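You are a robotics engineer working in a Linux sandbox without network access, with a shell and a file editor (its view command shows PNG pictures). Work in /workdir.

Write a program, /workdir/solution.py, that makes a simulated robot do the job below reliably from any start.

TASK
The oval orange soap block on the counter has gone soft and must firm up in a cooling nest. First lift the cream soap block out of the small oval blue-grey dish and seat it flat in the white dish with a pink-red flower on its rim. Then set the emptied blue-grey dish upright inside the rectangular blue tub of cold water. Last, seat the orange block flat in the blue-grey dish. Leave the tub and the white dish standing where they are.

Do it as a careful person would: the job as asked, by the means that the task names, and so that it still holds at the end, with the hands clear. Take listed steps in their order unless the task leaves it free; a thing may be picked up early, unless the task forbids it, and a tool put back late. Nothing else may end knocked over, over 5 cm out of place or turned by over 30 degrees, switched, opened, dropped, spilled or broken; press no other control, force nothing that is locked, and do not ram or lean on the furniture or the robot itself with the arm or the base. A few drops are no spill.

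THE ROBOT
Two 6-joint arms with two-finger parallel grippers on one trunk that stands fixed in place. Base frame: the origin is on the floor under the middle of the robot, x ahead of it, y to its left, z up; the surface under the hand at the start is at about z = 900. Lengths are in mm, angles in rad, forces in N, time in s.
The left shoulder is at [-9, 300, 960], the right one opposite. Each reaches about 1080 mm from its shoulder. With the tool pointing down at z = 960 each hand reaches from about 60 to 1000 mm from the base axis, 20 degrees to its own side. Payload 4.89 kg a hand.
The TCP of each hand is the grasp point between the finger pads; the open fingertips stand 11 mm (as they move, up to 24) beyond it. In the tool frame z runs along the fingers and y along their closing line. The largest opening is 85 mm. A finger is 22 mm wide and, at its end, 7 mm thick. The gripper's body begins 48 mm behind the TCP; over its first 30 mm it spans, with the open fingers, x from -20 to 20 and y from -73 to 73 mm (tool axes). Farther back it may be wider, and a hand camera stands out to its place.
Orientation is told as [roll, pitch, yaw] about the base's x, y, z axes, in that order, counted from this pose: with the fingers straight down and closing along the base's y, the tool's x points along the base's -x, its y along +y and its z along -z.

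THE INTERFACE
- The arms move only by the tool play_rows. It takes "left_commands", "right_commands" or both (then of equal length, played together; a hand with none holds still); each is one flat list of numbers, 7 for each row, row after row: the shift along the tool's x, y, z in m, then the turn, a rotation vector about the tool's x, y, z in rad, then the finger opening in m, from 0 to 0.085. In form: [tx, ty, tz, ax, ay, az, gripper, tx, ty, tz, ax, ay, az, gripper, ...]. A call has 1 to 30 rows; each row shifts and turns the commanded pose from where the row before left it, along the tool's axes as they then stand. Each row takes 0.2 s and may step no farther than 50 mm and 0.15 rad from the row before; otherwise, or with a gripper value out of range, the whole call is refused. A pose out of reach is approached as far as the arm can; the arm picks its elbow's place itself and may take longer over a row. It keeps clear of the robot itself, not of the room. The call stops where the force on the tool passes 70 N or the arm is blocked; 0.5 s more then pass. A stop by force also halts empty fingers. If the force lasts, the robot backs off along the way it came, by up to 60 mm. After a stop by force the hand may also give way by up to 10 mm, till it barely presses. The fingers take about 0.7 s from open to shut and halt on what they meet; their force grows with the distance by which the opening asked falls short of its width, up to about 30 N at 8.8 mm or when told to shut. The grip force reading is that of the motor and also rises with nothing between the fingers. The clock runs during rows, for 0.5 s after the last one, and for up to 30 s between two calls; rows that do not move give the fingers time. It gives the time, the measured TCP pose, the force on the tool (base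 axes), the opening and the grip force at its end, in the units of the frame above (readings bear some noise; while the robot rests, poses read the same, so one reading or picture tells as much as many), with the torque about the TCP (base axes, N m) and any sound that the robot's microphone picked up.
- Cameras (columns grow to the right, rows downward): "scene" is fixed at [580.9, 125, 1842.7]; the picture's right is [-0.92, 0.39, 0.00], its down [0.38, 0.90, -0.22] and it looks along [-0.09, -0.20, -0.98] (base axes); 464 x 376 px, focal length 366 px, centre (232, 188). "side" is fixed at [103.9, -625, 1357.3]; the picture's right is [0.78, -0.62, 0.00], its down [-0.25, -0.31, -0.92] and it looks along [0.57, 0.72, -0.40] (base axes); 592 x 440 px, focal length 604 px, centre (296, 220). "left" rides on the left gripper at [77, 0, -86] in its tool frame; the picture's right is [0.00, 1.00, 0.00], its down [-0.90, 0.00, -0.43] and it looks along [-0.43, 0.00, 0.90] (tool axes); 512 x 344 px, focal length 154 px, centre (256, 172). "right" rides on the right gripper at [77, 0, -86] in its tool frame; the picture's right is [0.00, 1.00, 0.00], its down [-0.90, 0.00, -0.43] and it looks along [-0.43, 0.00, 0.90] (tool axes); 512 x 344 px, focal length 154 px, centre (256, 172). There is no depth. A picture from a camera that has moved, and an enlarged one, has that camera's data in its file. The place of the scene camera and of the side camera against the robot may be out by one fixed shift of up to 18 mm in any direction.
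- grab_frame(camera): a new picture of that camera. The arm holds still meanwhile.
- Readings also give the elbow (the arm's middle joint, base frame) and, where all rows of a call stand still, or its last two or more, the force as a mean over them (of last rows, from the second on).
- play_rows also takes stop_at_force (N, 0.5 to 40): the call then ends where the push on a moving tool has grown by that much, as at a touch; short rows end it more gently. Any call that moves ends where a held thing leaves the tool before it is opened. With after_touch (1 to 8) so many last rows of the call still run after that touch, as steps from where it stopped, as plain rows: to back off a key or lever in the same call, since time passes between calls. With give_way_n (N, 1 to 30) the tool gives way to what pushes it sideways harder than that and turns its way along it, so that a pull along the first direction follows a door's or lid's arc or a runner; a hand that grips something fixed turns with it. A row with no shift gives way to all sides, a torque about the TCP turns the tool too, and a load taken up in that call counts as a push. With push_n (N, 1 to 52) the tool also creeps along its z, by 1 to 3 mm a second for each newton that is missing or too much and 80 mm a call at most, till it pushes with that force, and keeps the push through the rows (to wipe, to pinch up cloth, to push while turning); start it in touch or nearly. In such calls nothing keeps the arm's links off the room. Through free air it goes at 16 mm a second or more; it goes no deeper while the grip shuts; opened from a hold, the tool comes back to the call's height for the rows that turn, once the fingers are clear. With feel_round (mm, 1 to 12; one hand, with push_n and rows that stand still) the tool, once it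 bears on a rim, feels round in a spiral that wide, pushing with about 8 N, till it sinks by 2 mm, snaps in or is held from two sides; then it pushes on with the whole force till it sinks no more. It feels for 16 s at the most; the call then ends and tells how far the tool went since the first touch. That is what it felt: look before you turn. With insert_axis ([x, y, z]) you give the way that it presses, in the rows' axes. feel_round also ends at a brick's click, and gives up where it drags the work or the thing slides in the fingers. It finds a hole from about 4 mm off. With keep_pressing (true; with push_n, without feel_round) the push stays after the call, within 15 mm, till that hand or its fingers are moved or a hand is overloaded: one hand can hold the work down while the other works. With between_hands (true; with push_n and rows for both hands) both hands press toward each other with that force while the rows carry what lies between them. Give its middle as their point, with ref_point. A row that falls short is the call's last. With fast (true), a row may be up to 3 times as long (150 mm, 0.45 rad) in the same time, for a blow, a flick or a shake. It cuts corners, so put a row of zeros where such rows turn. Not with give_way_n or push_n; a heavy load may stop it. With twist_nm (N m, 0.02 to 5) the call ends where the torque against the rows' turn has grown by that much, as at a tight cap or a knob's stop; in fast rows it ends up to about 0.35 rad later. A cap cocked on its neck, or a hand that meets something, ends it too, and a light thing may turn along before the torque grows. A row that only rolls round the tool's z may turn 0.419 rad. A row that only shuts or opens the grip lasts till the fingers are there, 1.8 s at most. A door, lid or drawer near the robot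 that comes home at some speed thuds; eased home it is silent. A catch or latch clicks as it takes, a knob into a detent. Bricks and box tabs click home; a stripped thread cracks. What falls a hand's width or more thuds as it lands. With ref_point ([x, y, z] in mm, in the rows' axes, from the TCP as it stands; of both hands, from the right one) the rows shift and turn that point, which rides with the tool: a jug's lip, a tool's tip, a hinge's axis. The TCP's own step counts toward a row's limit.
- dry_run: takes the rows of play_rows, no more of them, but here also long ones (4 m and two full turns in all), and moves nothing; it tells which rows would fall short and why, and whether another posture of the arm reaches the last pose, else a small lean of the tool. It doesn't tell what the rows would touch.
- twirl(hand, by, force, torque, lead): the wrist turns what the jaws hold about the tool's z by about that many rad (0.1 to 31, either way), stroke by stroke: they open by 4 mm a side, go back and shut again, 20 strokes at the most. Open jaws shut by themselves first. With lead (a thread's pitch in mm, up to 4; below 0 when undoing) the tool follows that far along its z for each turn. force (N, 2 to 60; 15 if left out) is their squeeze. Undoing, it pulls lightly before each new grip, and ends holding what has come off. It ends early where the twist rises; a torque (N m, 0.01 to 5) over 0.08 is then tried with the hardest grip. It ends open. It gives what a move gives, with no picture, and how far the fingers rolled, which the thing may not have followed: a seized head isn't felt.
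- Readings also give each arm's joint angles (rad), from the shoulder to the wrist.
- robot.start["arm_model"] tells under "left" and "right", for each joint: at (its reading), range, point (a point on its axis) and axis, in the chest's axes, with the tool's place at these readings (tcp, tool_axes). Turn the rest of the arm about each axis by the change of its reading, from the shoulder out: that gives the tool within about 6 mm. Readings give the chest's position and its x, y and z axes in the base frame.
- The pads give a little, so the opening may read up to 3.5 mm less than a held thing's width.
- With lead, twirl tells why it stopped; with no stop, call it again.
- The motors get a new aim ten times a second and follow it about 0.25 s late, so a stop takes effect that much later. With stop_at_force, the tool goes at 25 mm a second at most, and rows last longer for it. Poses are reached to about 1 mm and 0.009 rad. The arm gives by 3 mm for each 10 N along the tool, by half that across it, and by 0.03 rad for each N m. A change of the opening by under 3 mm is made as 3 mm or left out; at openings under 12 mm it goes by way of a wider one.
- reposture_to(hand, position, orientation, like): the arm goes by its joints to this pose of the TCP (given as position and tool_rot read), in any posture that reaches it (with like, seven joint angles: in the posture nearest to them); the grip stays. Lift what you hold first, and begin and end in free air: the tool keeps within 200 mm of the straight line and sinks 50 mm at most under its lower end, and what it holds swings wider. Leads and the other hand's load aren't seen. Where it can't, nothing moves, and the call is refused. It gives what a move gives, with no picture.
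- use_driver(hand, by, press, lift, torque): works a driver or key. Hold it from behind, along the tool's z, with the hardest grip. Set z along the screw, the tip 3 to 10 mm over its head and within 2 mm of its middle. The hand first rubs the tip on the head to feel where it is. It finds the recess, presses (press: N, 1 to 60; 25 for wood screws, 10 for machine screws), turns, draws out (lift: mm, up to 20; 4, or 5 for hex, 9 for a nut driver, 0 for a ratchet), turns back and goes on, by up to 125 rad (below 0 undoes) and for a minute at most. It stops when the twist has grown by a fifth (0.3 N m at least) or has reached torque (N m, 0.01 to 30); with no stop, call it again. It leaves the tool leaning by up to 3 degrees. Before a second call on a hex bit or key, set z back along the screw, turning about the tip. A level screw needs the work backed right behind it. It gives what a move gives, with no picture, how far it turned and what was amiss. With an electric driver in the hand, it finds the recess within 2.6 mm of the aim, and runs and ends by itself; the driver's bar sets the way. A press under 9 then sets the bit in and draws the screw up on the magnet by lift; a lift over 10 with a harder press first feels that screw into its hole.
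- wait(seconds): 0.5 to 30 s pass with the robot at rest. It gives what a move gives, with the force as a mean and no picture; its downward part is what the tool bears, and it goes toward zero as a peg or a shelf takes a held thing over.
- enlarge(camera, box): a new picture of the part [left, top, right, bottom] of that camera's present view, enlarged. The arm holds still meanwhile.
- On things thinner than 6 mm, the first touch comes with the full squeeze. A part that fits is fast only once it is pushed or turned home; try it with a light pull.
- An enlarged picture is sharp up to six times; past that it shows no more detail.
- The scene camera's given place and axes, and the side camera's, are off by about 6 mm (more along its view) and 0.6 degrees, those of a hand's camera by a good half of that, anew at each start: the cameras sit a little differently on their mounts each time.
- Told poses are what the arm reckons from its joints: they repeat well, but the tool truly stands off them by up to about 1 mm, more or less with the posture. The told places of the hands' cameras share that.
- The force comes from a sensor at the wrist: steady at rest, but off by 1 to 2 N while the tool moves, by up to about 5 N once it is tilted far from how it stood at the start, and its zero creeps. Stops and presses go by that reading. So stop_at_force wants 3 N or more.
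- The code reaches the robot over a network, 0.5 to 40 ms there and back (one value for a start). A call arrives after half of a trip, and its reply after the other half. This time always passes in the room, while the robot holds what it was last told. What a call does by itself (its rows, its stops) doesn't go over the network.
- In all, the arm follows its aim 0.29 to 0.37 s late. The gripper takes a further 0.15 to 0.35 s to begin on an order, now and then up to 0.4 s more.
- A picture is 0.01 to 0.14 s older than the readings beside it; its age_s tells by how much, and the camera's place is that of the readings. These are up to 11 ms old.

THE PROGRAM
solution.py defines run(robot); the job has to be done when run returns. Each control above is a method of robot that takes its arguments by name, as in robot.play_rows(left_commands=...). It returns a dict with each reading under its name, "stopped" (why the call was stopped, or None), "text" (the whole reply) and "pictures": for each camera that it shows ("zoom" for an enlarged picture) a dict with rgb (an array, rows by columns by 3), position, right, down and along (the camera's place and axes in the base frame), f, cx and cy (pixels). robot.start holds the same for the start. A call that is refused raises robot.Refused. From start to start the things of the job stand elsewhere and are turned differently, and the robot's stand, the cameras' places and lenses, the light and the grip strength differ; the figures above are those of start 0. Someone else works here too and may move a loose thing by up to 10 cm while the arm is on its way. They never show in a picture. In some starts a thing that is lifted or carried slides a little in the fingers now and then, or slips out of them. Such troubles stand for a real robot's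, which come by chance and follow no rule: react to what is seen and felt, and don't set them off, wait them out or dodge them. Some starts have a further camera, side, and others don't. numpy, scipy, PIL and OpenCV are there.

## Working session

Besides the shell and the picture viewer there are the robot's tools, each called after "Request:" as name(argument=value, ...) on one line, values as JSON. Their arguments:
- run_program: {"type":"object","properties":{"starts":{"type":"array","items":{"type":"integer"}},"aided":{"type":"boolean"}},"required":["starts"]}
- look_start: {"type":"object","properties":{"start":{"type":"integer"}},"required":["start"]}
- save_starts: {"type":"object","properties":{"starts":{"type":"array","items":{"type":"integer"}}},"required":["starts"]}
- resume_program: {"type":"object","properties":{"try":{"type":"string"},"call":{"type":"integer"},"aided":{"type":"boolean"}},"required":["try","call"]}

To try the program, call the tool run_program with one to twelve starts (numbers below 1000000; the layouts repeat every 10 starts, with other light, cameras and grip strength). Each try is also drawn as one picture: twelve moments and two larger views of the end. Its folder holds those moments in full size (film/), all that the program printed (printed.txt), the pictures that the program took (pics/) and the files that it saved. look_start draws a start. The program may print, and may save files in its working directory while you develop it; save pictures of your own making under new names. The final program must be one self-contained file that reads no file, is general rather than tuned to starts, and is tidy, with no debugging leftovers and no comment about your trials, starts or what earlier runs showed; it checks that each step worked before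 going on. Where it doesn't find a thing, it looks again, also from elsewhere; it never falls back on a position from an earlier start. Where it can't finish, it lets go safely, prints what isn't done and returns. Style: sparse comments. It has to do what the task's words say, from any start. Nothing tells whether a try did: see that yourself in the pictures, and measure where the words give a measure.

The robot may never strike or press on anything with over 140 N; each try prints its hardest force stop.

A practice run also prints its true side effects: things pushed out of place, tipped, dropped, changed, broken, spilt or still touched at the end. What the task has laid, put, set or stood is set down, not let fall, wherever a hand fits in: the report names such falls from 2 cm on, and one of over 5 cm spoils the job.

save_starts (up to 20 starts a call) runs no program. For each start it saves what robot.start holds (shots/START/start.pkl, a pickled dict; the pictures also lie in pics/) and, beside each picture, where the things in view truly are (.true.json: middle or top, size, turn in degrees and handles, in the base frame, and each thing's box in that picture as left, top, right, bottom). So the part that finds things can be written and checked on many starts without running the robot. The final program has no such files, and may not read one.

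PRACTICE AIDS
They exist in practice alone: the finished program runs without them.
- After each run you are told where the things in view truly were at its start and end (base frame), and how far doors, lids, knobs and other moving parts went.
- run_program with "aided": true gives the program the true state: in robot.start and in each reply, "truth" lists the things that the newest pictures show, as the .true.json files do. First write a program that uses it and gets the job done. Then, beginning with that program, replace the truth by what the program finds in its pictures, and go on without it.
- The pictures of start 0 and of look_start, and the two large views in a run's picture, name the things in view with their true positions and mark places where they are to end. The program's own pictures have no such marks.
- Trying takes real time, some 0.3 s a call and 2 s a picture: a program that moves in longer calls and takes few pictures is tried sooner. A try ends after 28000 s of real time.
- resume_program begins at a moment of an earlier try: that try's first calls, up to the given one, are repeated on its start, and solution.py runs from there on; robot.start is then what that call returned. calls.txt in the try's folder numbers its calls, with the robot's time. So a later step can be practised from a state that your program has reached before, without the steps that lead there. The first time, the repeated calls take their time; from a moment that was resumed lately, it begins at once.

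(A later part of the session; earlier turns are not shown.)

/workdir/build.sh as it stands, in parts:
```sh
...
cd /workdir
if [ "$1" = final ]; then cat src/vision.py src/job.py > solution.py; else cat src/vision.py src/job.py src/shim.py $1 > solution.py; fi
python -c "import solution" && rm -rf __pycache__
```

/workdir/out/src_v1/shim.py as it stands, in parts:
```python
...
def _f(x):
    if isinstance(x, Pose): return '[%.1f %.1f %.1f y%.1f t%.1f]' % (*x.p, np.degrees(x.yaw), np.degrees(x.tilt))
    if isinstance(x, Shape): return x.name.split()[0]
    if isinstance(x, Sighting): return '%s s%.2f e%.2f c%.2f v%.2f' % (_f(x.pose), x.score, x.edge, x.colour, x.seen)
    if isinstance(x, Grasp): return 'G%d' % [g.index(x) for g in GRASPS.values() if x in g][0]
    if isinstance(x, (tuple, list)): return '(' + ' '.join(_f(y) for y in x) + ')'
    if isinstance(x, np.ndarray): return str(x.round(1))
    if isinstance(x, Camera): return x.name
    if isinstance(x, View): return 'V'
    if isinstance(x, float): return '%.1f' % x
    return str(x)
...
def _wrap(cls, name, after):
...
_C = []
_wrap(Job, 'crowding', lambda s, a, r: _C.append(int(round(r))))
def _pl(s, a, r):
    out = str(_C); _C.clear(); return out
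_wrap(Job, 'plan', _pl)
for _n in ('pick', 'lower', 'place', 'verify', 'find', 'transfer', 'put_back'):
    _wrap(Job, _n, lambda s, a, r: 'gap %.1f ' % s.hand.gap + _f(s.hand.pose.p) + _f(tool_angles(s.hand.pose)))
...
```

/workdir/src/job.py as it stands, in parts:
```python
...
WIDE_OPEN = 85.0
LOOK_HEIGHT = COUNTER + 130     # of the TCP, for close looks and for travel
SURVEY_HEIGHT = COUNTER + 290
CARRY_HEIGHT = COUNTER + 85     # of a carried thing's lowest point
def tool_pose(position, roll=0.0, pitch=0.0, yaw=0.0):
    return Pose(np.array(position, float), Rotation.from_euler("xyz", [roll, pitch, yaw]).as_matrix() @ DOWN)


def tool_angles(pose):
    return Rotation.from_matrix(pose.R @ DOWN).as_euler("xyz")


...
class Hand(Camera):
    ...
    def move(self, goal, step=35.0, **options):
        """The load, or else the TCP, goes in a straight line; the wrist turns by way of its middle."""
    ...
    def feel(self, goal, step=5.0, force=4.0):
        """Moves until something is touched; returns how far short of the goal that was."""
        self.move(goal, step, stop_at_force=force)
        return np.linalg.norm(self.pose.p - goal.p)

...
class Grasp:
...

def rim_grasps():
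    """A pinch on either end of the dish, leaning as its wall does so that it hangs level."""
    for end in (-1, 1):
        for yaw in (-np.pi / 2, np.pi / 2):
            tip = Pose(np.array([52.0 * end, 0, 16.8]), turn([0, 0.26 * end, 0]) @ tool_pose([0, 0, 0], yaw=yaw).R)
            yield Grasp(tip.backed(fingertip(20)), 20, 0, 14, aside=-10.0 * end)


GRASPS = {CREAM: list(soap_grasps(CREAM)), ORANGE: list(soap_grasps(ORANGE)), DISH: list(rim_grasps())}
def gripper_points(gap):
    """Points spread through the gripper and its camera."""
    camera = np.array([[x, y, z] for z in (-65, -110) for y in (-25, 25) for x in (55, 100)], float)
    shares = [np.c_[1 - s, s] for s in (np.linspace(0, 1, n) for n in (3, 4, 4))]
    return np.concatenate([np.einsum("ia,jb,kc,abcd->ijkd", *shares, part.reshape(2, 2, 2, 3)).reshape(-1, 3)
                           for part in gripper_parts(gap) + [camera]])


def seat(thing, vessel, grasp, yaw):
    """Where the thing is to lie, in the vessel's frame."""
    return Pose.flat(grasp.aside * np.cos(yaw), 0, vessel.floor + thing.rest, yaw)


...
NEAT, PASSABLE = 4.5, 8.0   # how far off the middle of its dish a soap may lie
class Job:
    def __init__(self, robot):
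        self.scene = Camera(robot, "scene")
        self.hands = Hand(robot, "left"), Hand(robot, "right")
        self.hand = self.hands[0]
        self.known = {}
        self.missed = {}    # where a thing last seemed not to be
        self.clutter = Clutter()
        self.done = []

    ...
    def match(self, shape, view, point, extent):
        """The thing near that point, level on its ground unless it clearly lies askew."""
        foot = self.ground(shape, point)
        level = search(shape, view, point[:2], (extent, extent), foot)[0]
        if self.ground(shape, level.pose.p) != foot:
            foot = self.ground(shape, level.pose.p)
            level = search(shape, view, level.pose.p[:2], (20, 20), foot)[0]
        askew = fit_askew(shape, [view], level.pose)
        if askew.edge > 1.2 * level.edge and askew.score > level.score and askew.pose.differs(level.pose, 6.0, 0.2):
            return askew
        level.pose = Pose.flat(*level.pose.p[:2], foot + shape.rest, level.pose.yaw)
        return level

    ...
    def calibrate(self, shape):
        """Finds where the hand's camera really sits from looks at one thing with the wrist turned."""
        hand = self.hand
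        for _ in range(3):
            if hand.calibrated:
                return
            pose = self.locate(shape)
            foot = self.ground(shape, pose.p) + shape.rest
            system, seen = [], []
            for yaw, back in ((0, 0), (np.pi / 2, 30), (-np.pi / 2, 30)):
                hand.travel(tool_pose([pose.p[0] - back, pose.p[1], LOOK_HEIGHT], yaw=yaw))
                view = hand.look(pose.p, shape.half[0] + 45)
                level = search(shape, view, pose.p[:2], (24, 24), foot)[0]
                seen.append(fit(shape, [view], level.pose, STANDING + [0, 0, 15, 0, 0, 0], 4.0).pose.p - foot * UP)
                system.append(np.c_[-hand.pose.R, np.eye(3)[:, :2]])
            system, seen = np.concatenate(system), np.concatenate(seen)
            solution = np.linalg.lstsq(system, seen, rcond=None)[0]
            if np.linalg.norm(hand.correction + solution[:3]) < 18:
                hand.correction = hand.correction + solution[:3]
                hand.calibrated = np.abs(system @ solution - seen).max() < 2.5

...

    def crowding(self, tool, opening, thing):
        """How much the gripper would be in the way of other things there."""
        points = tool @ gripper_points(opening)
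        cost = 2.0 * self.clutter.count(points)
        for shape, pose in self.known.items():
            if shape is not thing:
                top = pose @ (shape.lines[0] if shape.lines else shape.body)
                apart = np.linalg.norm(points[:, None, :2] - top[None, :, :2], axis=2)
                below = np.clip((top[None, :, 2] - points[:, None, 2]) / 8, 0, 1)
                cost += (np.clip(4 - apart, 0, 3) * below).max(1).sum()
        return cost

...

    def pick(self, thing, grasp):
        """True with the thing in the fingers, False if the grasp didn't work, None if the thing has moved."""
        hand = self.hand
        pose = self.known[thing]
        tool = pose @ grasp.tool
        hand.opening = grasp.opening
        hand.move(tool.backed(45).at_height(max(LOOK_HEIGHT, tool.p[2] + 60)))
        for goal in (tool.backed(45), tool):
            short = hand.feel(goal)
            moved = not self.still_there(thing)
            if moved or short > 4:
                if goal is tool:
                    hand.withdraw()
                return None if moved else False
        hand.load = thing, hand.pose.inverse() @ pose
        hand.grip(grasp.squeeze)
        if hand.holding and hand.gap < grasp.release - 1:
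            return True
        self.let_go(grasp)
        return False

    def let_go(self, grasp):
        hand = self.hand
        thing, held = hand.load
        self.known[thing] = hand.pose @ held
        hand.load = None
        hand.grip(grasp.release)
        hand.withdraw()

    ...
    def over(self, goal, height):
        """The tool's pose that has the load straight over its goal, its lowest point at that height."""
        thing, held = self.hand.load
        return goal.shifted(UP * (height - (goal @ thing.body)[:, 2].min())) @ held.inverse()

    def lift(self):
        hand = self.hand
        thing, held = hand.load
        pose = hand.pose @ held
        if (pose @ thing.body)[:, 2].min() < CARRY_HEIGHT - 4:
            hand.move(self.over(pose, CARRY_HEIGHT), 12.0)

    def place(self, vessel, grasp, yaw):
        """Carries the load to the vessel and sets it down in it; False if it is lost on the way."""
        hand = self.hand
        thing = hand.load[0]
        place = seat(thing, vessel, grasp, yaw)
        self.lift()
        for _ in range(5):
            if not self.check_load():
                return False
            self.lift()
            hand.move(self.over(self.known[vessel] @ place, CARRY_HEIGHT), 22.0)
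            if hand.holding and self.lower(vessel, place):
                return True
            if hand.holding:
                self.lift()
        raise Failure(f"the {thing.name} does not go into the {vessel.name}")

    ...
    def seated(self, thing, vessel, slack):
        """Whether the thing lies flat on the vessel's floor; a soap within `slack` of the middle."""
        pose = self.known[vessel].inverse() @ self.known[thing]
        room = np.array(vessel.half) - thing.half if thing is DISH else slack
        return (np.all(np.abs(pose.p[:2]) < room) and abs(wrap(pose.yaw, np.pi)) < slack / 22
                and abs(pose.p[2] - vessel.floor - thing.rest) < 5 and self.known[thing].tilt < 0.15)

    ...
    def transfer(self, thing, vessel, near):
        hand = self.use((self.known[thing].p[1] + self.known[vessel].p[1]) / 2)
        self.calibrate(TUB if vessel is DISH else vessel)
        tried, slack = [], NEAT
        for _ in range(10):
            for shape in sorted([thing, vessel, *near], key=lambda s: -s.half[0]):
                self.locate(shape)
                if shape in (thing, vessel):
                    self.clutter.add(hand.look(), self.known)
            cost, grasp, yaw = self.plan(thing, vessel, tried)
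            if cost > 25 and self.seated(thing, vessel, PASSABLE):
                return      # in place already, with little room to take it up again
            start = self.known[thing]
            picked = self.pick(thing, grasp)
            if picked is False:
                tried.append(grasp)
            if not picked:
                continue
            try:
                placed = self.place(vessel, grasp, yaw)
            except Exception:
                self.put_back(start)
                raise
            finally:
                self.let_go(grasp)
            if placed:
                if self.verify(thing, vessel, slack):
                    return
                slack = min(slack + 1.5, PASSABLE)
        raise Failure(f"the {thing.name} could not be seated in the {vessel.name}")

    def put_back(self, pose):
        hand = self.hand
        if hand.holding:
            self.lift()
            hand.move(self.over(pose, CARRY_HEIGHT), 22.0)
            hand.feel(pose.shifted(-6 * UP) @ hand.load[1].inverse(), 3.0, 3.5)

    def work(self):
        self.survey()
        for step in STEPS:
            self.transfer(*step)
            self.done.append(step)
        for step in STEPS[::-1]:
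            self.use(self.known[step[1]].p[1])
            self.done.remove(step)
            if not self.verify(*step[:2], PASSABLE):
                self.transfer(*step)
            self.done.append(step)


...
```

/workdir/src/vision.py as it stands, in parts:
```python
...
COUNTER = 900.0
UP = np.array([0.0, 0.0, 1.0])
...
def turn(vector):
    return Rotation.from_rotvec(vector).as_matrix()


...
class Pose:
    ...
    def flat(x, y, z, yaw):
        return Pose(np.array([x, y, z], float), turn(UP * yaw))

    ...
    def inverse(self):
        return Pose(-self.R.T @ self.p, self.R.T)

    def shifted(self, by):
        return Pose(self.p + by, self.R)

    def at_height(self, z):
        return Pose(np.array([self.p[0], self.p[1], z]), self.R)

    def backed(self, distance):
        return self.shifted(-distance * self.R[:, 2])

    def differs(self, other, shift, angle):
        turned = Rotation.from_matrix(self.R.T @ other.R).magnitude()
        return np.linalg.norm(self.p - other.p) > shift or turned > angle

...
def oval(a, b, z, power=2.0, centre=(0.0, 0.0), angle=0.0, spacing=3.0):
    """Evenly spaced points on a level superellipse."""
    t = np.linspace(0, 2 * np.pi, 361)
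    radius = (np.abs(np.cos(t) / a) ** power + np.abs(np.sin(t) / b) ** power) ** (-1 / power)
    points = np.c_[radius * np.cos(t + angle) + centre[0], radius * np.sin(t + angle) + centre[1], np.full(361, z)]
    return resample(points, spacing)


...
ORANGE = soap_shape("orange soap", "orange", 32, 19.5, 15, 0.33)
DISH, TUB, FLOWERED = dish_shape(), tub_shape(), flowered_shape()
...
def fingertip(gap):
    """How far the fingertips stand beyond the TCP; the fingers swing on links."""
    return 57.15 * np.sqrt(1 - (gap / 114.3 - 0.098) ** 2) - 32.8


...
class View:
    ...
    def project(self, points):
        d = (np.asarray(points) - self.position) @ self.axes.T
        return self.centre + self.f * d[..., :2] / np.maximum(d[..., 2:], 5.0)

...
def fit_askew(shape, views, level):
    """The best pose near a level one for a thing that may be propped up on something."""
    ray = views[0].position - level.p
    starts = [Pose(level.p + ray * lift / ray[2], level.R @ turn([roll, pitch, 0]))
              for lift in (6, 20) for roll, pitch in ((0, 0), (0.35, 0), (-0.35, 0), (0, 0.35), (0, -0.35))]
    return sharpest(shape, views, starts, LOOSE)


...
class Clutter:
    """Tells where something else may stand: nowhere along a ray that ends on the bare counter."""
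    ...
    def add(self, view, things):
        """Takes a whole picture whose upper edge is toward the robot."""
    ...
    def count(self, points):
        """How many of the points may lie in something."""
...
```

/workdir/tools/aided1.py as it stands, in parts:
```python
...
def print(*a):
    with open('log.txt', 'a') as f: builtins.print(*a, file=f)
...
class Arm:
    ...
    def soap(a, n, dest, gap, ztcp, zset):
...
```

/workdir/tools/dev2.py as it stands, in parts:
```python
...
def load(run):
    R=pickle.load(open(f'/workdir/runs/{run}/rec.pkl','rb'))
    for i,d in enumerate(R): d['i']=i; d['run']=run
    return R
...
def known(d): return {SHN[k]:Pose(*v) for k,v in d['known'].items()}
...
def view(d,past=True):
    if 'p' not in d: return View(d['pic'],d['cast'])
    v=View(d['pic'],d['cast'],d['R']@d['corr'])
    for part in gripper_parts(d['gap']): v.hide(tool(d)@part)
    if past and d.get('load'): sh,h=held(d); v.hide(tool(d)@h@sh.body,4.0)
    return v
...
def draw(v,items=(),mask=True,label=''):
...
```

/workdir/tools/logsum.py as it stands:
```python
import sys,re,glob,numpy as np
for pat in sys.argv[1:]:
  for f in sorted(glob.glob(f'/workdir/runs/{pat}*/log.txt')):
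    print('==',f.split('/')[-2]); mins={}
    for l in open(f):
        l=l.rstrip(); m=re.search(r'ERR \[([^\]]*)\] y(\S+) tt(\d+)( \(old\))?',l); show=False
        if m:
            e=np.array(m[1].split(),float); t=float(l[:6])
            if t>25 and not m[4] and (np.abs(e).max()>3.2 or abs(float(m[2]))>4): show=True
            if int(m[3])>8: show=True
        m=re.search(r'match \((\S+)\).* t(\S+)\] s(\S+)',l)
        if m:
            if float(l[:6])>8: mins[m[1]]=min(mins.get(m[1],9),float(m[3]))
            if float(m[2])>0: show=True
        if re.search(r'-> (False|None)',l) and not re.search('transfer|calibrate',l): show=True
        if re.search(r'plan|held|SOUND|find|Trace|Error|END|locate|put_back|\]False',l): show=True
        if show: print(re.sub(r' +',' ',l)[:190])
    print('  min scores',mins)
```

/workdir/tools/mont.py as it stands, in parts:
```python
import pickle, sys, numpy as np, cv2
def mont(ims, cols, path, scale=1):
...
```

```bash
cd /workdir && python tools/logsum.py 012_start21 | cut -c1-200 | head -60; python tools/logsum.py 012_start22 012_start1 | cut -c1-170
```

```text
== 012_start21
 25.0 #16 plan (cream flowered) -> (5.1 G0 0.0) [0, 4, 0, 18, 0, 0, 0, 0, 12, 18, 12, 4, 0, 0, 0, 0]
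 74.1 #33 plan (blue-grey blue) -> (6.8 G0 0.0) [0, 0, 0, 4, 0, 0, 0, 4, 0, 4, 0, 0, 2, 4, 2, 0]
 109.3 #47 plan (orange blue-grey) -> (16.8 G2 3.1) [66, 0, 66, 10, 76, 0, 76, 0, 16, 10, 16, 0, 12, 0, 12, 0]
 115.2 #48 still_there (orange) -> False known ERR [-21.6 5.5 0. ] y72.9 tt0
 115.2 #48 pick (orange G2) -> None gap 46.8 [ 588.7 -262.2 973.7][ 0. -0. -0.9]
 121.3 #53 plan (orange blue-grey) -> (376.8 G2 3.1) [458, 0, 458, 10, 440, 0, 440, 0, 376, 10, 376, 0, 368, 0, 368, 0]
 126.3 #54 pick (orange G2) -> False gap 46.8 [ 669.6 -263.6 1000.9][ 0. -0. -0.9]
 132.1 #59 plan (orange blue-grey) -> (326.8 G3 0.0) [426, 0, 426, 10, 396, 0, 396, 0, 330, 10, 330, 0, 312, 0, 312, 0]
 136.9 #60 pick (orange G3) -> False gap 72.0 [ 669.9 -263.7 995.8][0. 0. 0.7]
 142.5 #65 plan (orange blue-grey) -> (339.8 G3 0.0) [418, 0, 418, 10, 396, 0, 396, 0, 324, 10, 324, 0, 310, 0, 310, 0]
 147.3 #66 pick (orange G3) -> False gap 72.0 [ 668.8 -263.9 994.9][-0. 0. 0.7]
 152.9 #71 plan (orange blue-grey) -> (337.8 G2 3.1) [416, 0, 416, 10, 396, 0, 396, 0, 322, 10, 322, 0, 310, 0, 310, 0]
 157.9 #72 pick (orange G2) -> False gap 46.8 [ 668.9 -264.2 1001.1][ 0. 0. -0.9]
 163.6 #77 plan (orange blue-grey) -> (352.8 G2 3.1) [416, 0, 416, 10, 396, 0, 396, 0, 322, 10, 322, 0, 312, 0, 312, 0]
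 168.7 #78 pick (orange G2) -> False gap 46.8 [ 669.3 -263.9 1001.2][ 0. -0. -0.9]
 174.5 #83 plan (orange blue-grey) -> (354.7 G3 0.0) [416, 0, 416, 10, 396, 0, 396, 0, 322, 10, 322, 0, 310, 0, 310, 0]
 179.3 #84 pick (orange G3) -> False gap 72.0 [ 669.5 -263.9 994.9][-0. 0. 0.7]
 185.3 #89 plan (orange blue-grey) -> (367.8 G2 3.1) [416, 0, 416, 10, 396, 0, 396, 0, 322, 10, 322, 0, 312, 0, 312, 0]
 190.2 #90 pick (orange G2) -> False gap 46.8 [ 669.2 -264. 1001. ][ 0. -0. -0.9]
 196.0 #95 plan (orange blue-grey) -> (373.8 G3 0.0) [416, 0, 416, 10, 394, 0, 394, 0, 322, 10, 322, 0, 314, 0, 314, 0]
 200.9 #96 pick (orange G3) -> False gap 72.0 [ 669.9 -264.2 995.1][-0. -0. 0.7]
 206.5 #101 plan (orange blue-grey) -> (382.8 G2 3.1) [416, 0, 416, 10, 396, 0, 396, 0, 322, 10, 322, 0, 312, 0, 312, 0]
 211.6 #102 pick (orange G2) -> False gap 46.8 [ 669.7 -263.8 1001. ][ 0. 0. -0.9]
 215.3 END cpu 28
  min scores {'flowered': 0.3, 'blue-grey': 0.37, 'cream': 0.55, 'blue': 0.68, 'orange': 0.58}
== 012_start22
 26.5 #16 plan (cream flowered) -> (1.1 G0 0.0) [0, 0, 0, 4, 0, 0, 0, 0, 6, 4, 6, 0, 0, 0, 0, 0]
 78.1 #33 plan (blue-grey blue) -> (12.7 G2 0.0) [6, 6, 6, 0, 6, 8, 6, 0, 0, 0, 0, 8, 0, 0, 0, 6]
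 85.3 #34 still_there (blue-grey) -> False known ERR [14.1 6.6 0.5] y35.7 tt0
 85.3 #34 pick (blue-grey G2) -> None gap 19.7 [548.6 70.7 982.8][-0.3 0. -1.6]
 92.8 #38 plan (blue-grey blue) -> (12.9 G2 0.0) [52, 8, 52, 0, 66, 6, 66, 0, 0, 0, 0, 6, 0, 0, 0, 8]
 129.0 #52 plan (orange blue-grey) -> (13.1 G0 0.0) [2, 10, 2, 2, 30, 0, 30, 0, 2, 2, 2, 10, 0, 0, 0, 0]
 170.1 END cpu 19
  min scores {'flowered': 0.33, 'blue-grey': 0.44, 'cream': 0.5, 'blue': 0.74, 'orange': 0.74}
== 012_start123
 2.3 #4 match (flowered) -> [499.0 590.4 882.2 y-51.7 t9.6] s0.08 e0.17 c0.49 v1.00 ERR [-142.5 307.3 -17.9] y127.3 tt0
 2.3 #5 match (flowered) -> [508.8 539.8 879.2 y179.1 t48.0] s0.14 e0.30 c0.46 v1.00 ERR [-133.1 260.2 -22.8] y-1.9 tt0
 2.3 #5 spot (left flowered) -> False
 27.1 #18 plan (cream flowered) -> (0.0 G0 3.1) [0, 14, 0, 0, 0, 0, 0, 0, 30, 0, 30, 14, 0, 0, 0, 0]
 76.9 #35 plan (blue-grey blue) -> (16.9 G1 0.0) [8, 4, 8, 72, 8, 2, 8, 6, 14, 6, 14, 2, 14, 72, 14, 4]
 84.0 #36 still_there (blue-grey) -> False known ERR [-20.7 -6.5 -0. ] y35.0 tt0
 84.0 #36 pick (blue-grey G1) -> None gap 20.1 [510.1 69.5 983.7][-0.3 0. 1.6]
 93.0 #41 plan (blue-grey blue) -> (8.9 G1 0.0) [0, 4, 0, 72, 0, 2, 0, 6, 32, 6, 32, 2, 44, 72, 44, 4]
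 128.3 #55 plan (orange blue-grey) -> (35.8 G2 3.1) [94, 34, 94, 32, 14, 64, 14, 32, 2, 32, 2, 34, 26, 32, 26, 64]
 166.9 END cpu 21
  min scores {'flowered': 0.34, 'blue-grey': 0.33, 'cream': 0.6, 'blue': 0.69, 'orange': 0.66}
== 012_start124
 26.7 #16 plan (cream flowered) -> (2.2 G0 3.1) [0, 6, 0, 2, 0, 2, 0, 10, 16, 2, 16, 6, 0, 10, 0, 2]
 75.3 #33 plan (blue-grey blue) -> (6.1 G0 0.0) [0, 0, 0, 0, 0, 0, 0, 0, 2, 0, 2, 0, 2, 0, 2, 0]
 109.3 #47 plan (orange blue-grey) -> (32.4 G2 3.1) [4, 0, 4, 0, 42, 2, 42, 0, 30, 0, 30, 0, 50, 0, 50, 2]
 150.7 END cpu 18
  min scores {'flowered': 0.36, 'blue-grey': 0.38, 'cream': 0.4, 'blue': 0.68, 'orange': 0.74}
== 012_start150
 2.9 #4 match (flowered) -> [619.1 221.1 912.1 y-162.4 t0.1] s0.36 e0.50 c0.72 v1.00 ERR [-11.9 -2.9 12.1] y-0.4 tt0
 2.9 #6 match (cream) -> [569.4 20.1 940.9 y-1.5 t3.2] s0.56 e0.65 c0.85 v1.00 ERR [-10.6 0.1 11.9] y0.5 tt0
 9.6 #8 match (flowered) -> [623.3 221.7 911.0 y-161.0 t0.9] s0.37 e0.46 c0.80 v1.00 ERR [-7.6 -2.3 11. ] y1.0 tt0
 12.8 #9 locate (flowered) -> [631.1 222.0 900.5 y-158.4 t25.0] ERR [-1.4 0.1 -0.1] y3.6 tt0
 32.0 #17 plan (cream flowered) -> (0.1 G0 3.1) [0, 22, 0, 0, 0, 0, 0, 0, 18, 0, 18, 22, 0, 0, 0, 0]
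 83.9 #34 plan (blue-grey blue) -> (19.2 G0 0.0) [8, 4, 8, 80, 8, 8, 8, 10, 16, 10, 16, 8, 8, 80, 8, 4]
 121.2 #48 plan (orange blue-grey) -> (36.0 G0 0.0) [8, 28, 8, 28, 32, 70, 32, 42, 74, 28, 74, 28, 2, 42, 2, 70]
 159.7 END cpu 18
  min scores {'flowered': 0.35, 'blue-grey': 0.37, 'cream': 0.51, 'blue': 0.7, 'orange': 0.66}
== 012_start157
 26.5 #16 plan (cream flowered) -> (0.5 G0 3.1) [0, 0, 0, 0, 0, 16, 0, 0, 30, 0, 30, 0, 0, 0, 0, 16]
 60.7 #26 match (blue) -> [494.5 -81.4 900.0 y98.5 t0.0] s0.53 e0.60 c0.88 v0.93 ERR [-5.5 -2.4 0. ] y0.5 tt0
 77.1 #33 plan (blue-grey blue) -> (5.9 G1 3.1) [0, 0, 0, 0, 0, 6, 0, 0, 24, 0, 24, 6, 24, 0, 24, 0]
 112.6 #47 plan (orange blue-grey) -> (2.7 G2 0.0) [34, 0, 34, 0, 2, 0, 2, 0, 0, 0, 0, 0, 2, 0, 2, 0]
 154.9 END cpu 18
  min scores {'flowered': 0.28, 'blue-grey': 0.28, 'cream': 0.44, 'blue': 0.53, 'orange': 0.58}
```

View /workdir/runs/012_start21/film.png

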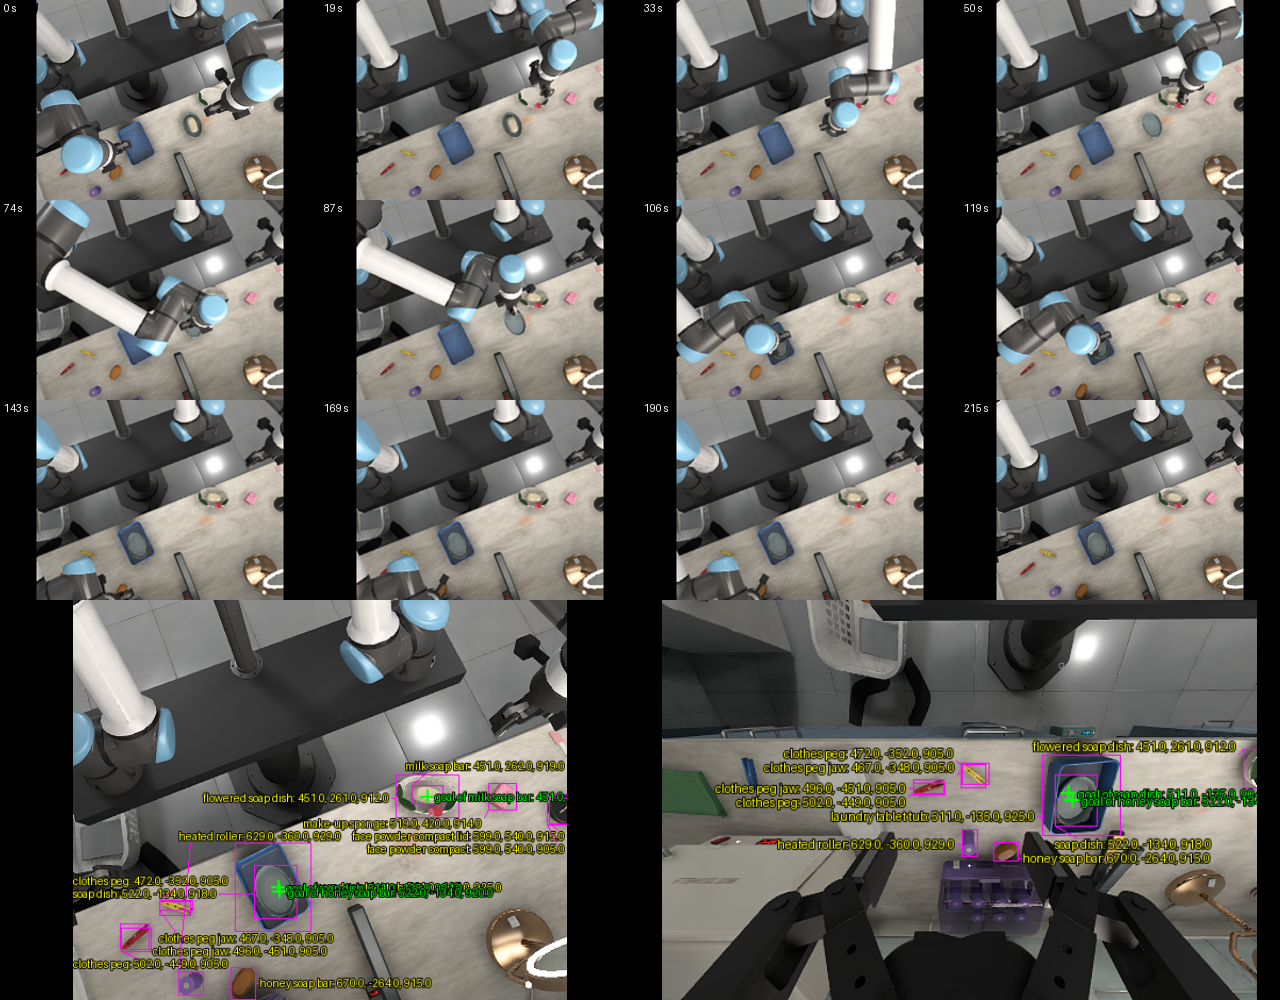

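```bash
cd /workdir/tools && cat > u8.py <<'EOF'
from dev2 import *
R=load('012_start21'); ims=[]
W=[d for d in R if not d['zoom'] and d['cam']=='right']; print([(d['i'],d['p'].round().tolist()) for d in W][:10])
for d in (W[0],R[47],R[53]):
    v=view(d); im=cv2.resize(draw(v,label=str(d['i']),mask=False),None,fx=2.4,fy=2.4,interpolation=cv2.INTER_CUBIC)
    for z,col in((900,(0,255,0)),(1000,(255,255,0)),(1030,(255,0,0))):
        uv=v.project(np.array([[708,-405,z],[708,-215,z],[848,-215,z],[848,-405,z]],float))*2.4
        cv2.polylines(im,[uv.astype(np.int32)],True,col,1)
    ims.append(im[300:760,300:930])
mont(ims,3,'/workdir/out/a.png')
EOF
python u8.py; grep -h "calibrate" ../runs/012_*/log.txt | cut -c1-120
```

```text
[(1, [500.0, -230.0, 1190.0]), (31, [510.0, -135.0, 1030.0]), (33, [530.0, 121.0, 1029.0]), (45, [509.0, -136.0, 1030.0]), (47, [588.0, -262.0, 1030.0]), (51, [510.0, -134.0, 1030.0]), (53, [649.0, -259.0, 1030.0]), (57, [508.0, -136.0, 1030.0]), (59, [670.0, -264.0, 1030.0]), (63, [509.0, -134.0, 1029.0])]
  20.9   #13 calibrate (flowered) -> None [-4.8 -0.7 -1.4]True
  70.8   #31 calibrate (blue) -> None [-0.4 -1.5 -1.7]True
 126.2   #50 calibrate (blue) -> None [-0.4 -1.5 -1.7]True
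  20.2   #11 calibrate (flowered) -> None [-0.9 -2.9  3.4]True
  69.9   #29 calibrate (blue) -> None [ 1.2  0.3 -2.1]True
 106.5   #42 calibrate (blue) -> None [ 1.2  0.3 -2.1]True
  25.6   #12 calibrate (flowered) -> None [-7.7  2.5 10.6]True
  77.3   #30 calibrate (blue) -> None [ 2.7  0.3 -1.9]True
 118.9   #43 calibrate (blue) -> None [ 2.7  0.3 -1.9]True
  20.6   #11 calibrate (flowered) -> None [ 0.3 -5.1 -0.2]True
  71.4   #29 calibrate (blue) -> None [-4.   2.9 -2.7]True
 109.9   #42 calibrate (blue) -> None [-4.   2.9 -2.7]True
  19.3   #11 calibrate (flowered) -> None [-2.8 -4.8  5.6]True
  68.1   #29 calibrate (blue) -> None [ 0.  -0.1  0.5]True
 106.1   #42 calibrate (blue) -> None [ 0.  -0.1  0.5]True
  20.1   #11 calibrate (flowered) -> None [ 0.6  0.3 -2.3]True
  72.1   #29 calibrate (blue) -> None [ 2.7 -1.7 -0.8]True
 126.6   #47 calibrate (blue) -> None [ 2.7 -1.7 -0.8]True
```

View /workdir/out/a.png

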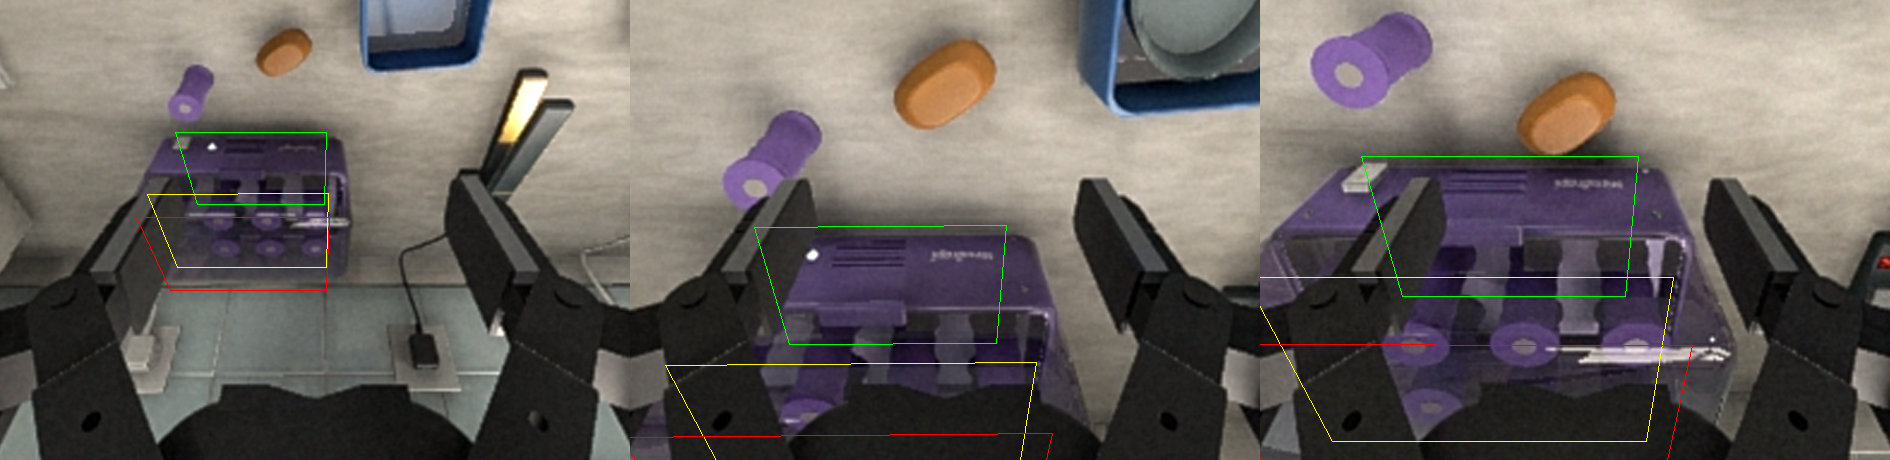

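```bash
cd /workdir && python - <<'EOF'
def sub(s,a,b):
    assert s.count(a)==1,(s.count(a),a)
    return s.replace(a,b)
s=open('src/job.py').read()
s=sub(s,"LOOK_HEIGHT = COUNTER + 130 ","LOOK_HEIGHT = COUNTER + 150 ")
s=sub(s,"solution[:3]) < 18","solution[:3]) < 25")
s=sub(s,'''def rim_grasps():''','''def skew_grasps(soap):
    """Leaning pinches from every side; they only serve to get a soap out of a tight spot."""
    narrowest = 2 * soap.half[1]
    for yaw in np.arange(24) * np.pi / 12:
        for lean in (-0.35, 0.35):
            tip = Pose(np.zeros(3), tool_pose([0, 0, 0], yaw=yaw).R @ turn([0, lean, 0])).backed(7 - soap.rest)
            width = np.ptp(soap.body @ tip.R[:, 1])
            yield Grasp(tip.backed(fingertip(narrowest)), width + 8, narrowest - 7, width + 8)


def rim_grasps():''')
s=sub(s,'''        self.missed = {}    # where a thing last seemed not to be
''','''        self.missed = {}    # where a thing last seemed not to be
        self.handled = set()
''')
s=sub(s,'''        """The thing near that point, level on its ground unless it clearly lies askew."""''','''        """The thing near that point, level on its ground unless it has been handled and clearly lies askew."""''')
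s=sub(s,'''        askew = fit_askew(shape, [view], level.pose)
        if askew.edge > 1.2 * level.edge and askew.score > level.score and askew.pose.differs(level.pose, 6.0, 0.2):
            return askew
''','''        if shape in self.handled:
            askew = fit_askew(shape, [view], level.pose)
            if askew.edge > 1.2 * level.edge and askew.score > level.score and askew.pose.differs(level.pose, 6.0, 0.2):
                return askew
''')
old=s[s.index("    def crowding(self, tool, opening, thing):"):s.index("    def pick(self, thing, grasp):")]
s=sub(s,old,'''    def effort(self, tool, opening, thing):
        """How much the gripper would be in the way of other things there, and how the wrist would be strained."""
        points = tool @ gripper_points(opening)
        cost = 2.0 * self.clutter.count(points)
        for shape, pose in self.known.items():
            if shape is not thing:
                top = pose @ (shape.lines[0] if shape.lines else shape.body)
                apart = np.linalg.norm(points[:, None, :2] - top[None, :, :2], axis=2)
                below = np.clip((top[None, :, 2] - points[:, None, 2]) / 8, 0, 1)
                cost += (np.clip(4 - apart, 0, 3) * below).max(1).sum()
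        yaw = abs(tool_angles(tool)[2])
        return cost + yaw ** 2 + 500 * max(0, yaw - 2.1) - 6 * tool.R[0, 2] + 10 * tool.tilt

    def pick_effort(self, thing, grasp):
        return self.effort(self.known[thing] @ grasp.tool, grasp.opening, thing) + grasp.penalty

    def plan(self, thing, vessel, tried):
        """The grasp, and the thing's yaw in the vessel, that take the least effort."""
        def total(option):
            grasp, yaw = option
            tool = self.known[vessel] @ seat(thing, vessel, grasp, yaw) @ grasp.tool
            return self.pick_effort(thing, grasp) + self.effort(tool, grasp.release, thing) + 30 * tried.count(grasp)

        return min(((grasp, yaw) for grasp in GRASPS[thing] for yaw in (0.0, np.pi)), key=total)

    def open_spot(self, soap, grasp):
        """A place on the counter near the soap with room all round."""
        pose = self.known[soap]
        others = {shape: other for shape, other in self.known.items() if shape is not soap}
        room = np.concatenate([oval(r, r, z, spacing=8) for r, z in ((20, -10), (40, -10), (60, -10), (65, 30), (85, 65))])
        nearest = min(other.p[0] for other in self.known.values())

        def cost(spot):
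            blocked = any(np.all(np.abs(other.inverse() @ spot.p)[:2] < np.array(shape.half) + 55)
                          for shape, other in others.items())
            return (1000 * blocked + 2 * self.clutter.count(spot @ room) + np.linalg.norm(spot.p - pose.p) / 20
                    + 2 * self.clutter.count(spot @ grasp.tool @ gripper_points(grasp.release)))

        return min((Pose.flat(x, y, COUNTER + soap.rest, pose.yaw) for x in np.arange(nearest, pose.p[0] + 90, 30)
                    for y in pose.p[1] + np.arange(-150, 151, 30)), key=cost)

    def make_room(self, soap):
        """Takes a soap from close beside something and lays it in the open."""
        grasp = min(skew_grasps(soap), key=lambda option: self.pick_effort(soap, option))
        spot = self.open_spot(soap, grasp)
        if self.pick(soap, grasp):
            self.set_down(spot)
            self.let_go(grasp)

''')
s=sub(s,"at_height(max(LOOK_HEIGHT, tool.p[2] + 60))","at_height(max(LOOK_HEIGHT + 10, tool.p[2] + 60))")
s=sub(s,'''        hand.load = thing, hand.pose.inverse() @ pose
        hand.grip''','''        self.handled.add(thing)
        hand.load = thing, hand.pose.inverse() @ pose
        hand.grip''')
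s=sub(s,'''            cost, grasp, yaw = self.plan(thing, vessel, tried)
            if cost > 25 and self.seated(thing, vessel, PASSABLE):
                return      # in place already, with little room to take it up again
''','''            grasp, yaw = self.plan(thing, vessel, tried)
            effort = self.pick_effort(thing, grasp) + 40 * len(tried)
            if effort > 20 and self.seated(thing, vessel, PASSABLE):
                return      # in place already, with little room to take it up again
            if effort > 110 and thing is not DISH and not made_room:
                self.make_room(thing)
                tried, made_room = [], True
                continue
            made_room = False
''')
s=sub(s,"tried, slack = [], NEAT\n        for _ in range(10):","tried, made_room, slack = [], False, NEAT\n        for _ in range(12):")
s=sub(s,"self.put_back(start)","self.set_down(start)")
old=s[s.index("    def put_back(self, pose):"):s.index("    def work(self):")]
s=sub(s,old,'')
s=sub(s,'''    def place(self, vessel, grasp, yaw):''','''    def set_down(self, pose):
        hand = self.hand
        self.lift()
        if hand.holding:
            hand.move(self.over(pose, CARRY_HEIGHT), 22.0)
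        if hand.holding:
            hand.feel(pose.shifted(-6 * UP) @ hand.load[1].inverse(), 3.0, 3.5)

    def place(self, vessel, grasp, yaw):''')
open('src/job.py','w').write(s)
s=open('src/shim.py').read()
s=sub(s,"if isinstance(x, Grasp): return 'G%d' % [g.index(x) for g in GRASPS.values() if x in g][0]","if isinstance(x, Grasp): return 'G%s' % ([g.index(x) for g in GRASPS.values() if x in g] or ['skew'])[0]")
s=sub(s,"_wrap(Job, 'crowding',","_wrap(Job, 'effort',")
s=sub(s,"_wrap(Job, 'plan', _pl)","_wrap(Job, 'plan', _pl)\n_wrap(Job, 'open_spot', lambda s, a, r: _C.clear() or '')")
s=sub(s,"out = str(_C); _C.clear()","out = 'pick %s put %s' % (_C[-16::4], _C[-15::2]); _C.clear()")
s=sub(s,"'put_back'","'set_down', 'make_room'")
open('src/shim.py','w').write(s)
EOF
sed -i 's/put_back|/set_down|room|spot \\(|open_spot|/' tools/logsum.py; sed -i 's/spot \\(|//' tools/logsum.py; ./build.sh; grep -n "" runs/012_start21/calls.txt | sed -n '1,3p'; cd tools; cat > u9.py <<'EOF'
from u4 import *
R=load('012_start21'); n=59
c=Clutter(); K0=known(next(d for d in R if 'calibrate' in d['tag']))
for d in R[:n+1]:
    if d['zoom'] or 'p' not in d: continue
    if d['i']<2: c.add(view(d),K0)
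    elif d['tag'].count('/')==0: c.add(view(d),known(d))
j=Job.__new__(Job); j.known=known(R[n]); j.clutter=c
t=time.time()
G=sorted(((j.pick_effort(ORANGE,g),i,g) for i,g in enumerate(skew_grasps(ORANGE))))
for e,i,g in G[:5]:
    T=j.known[ORANGE]@g.tool; P=T@gripper_points(g.opening); print(round(e),tool_angles(T).round(2),T.p.round(),round(g.opening),'max x',P[P[:,2]<1030,0].max().round(),'min z',P[:,2].min().round(1))
s=j.open_spot(ORANGE,G[0][2]); print(s.p,time.time()-t)
EOF
python u9.py
```

```text
1:1 1.2 s play_rows
2:2 1.2 s grab_frame
3:3 2.3 s play_rows
43 [-0.   -0.35 -0.12] [ 665. -264.  929.] 65 max x 686.0 min z 908.4
80 [-0.   -0.35 -0.38] [ 665. -262.  929.] 58 max x 696.0 min z 906.9
81 [ 0.   -0.35  0.14] [ 665. -265.  929.] 69 max x 687.0 min z 909.6
124 [ 0.   -0.35  0.4 ] [ 665. -266.  929.] 72 max x 699.0 min z 910.3
160 [ 0.   -0.35 -0.64] [ 666. -261.  929.] 51 max x 708.0 min z 905.5
[ 541.12966907 -264.09564383  915.        ] 1.0909314155578613
```

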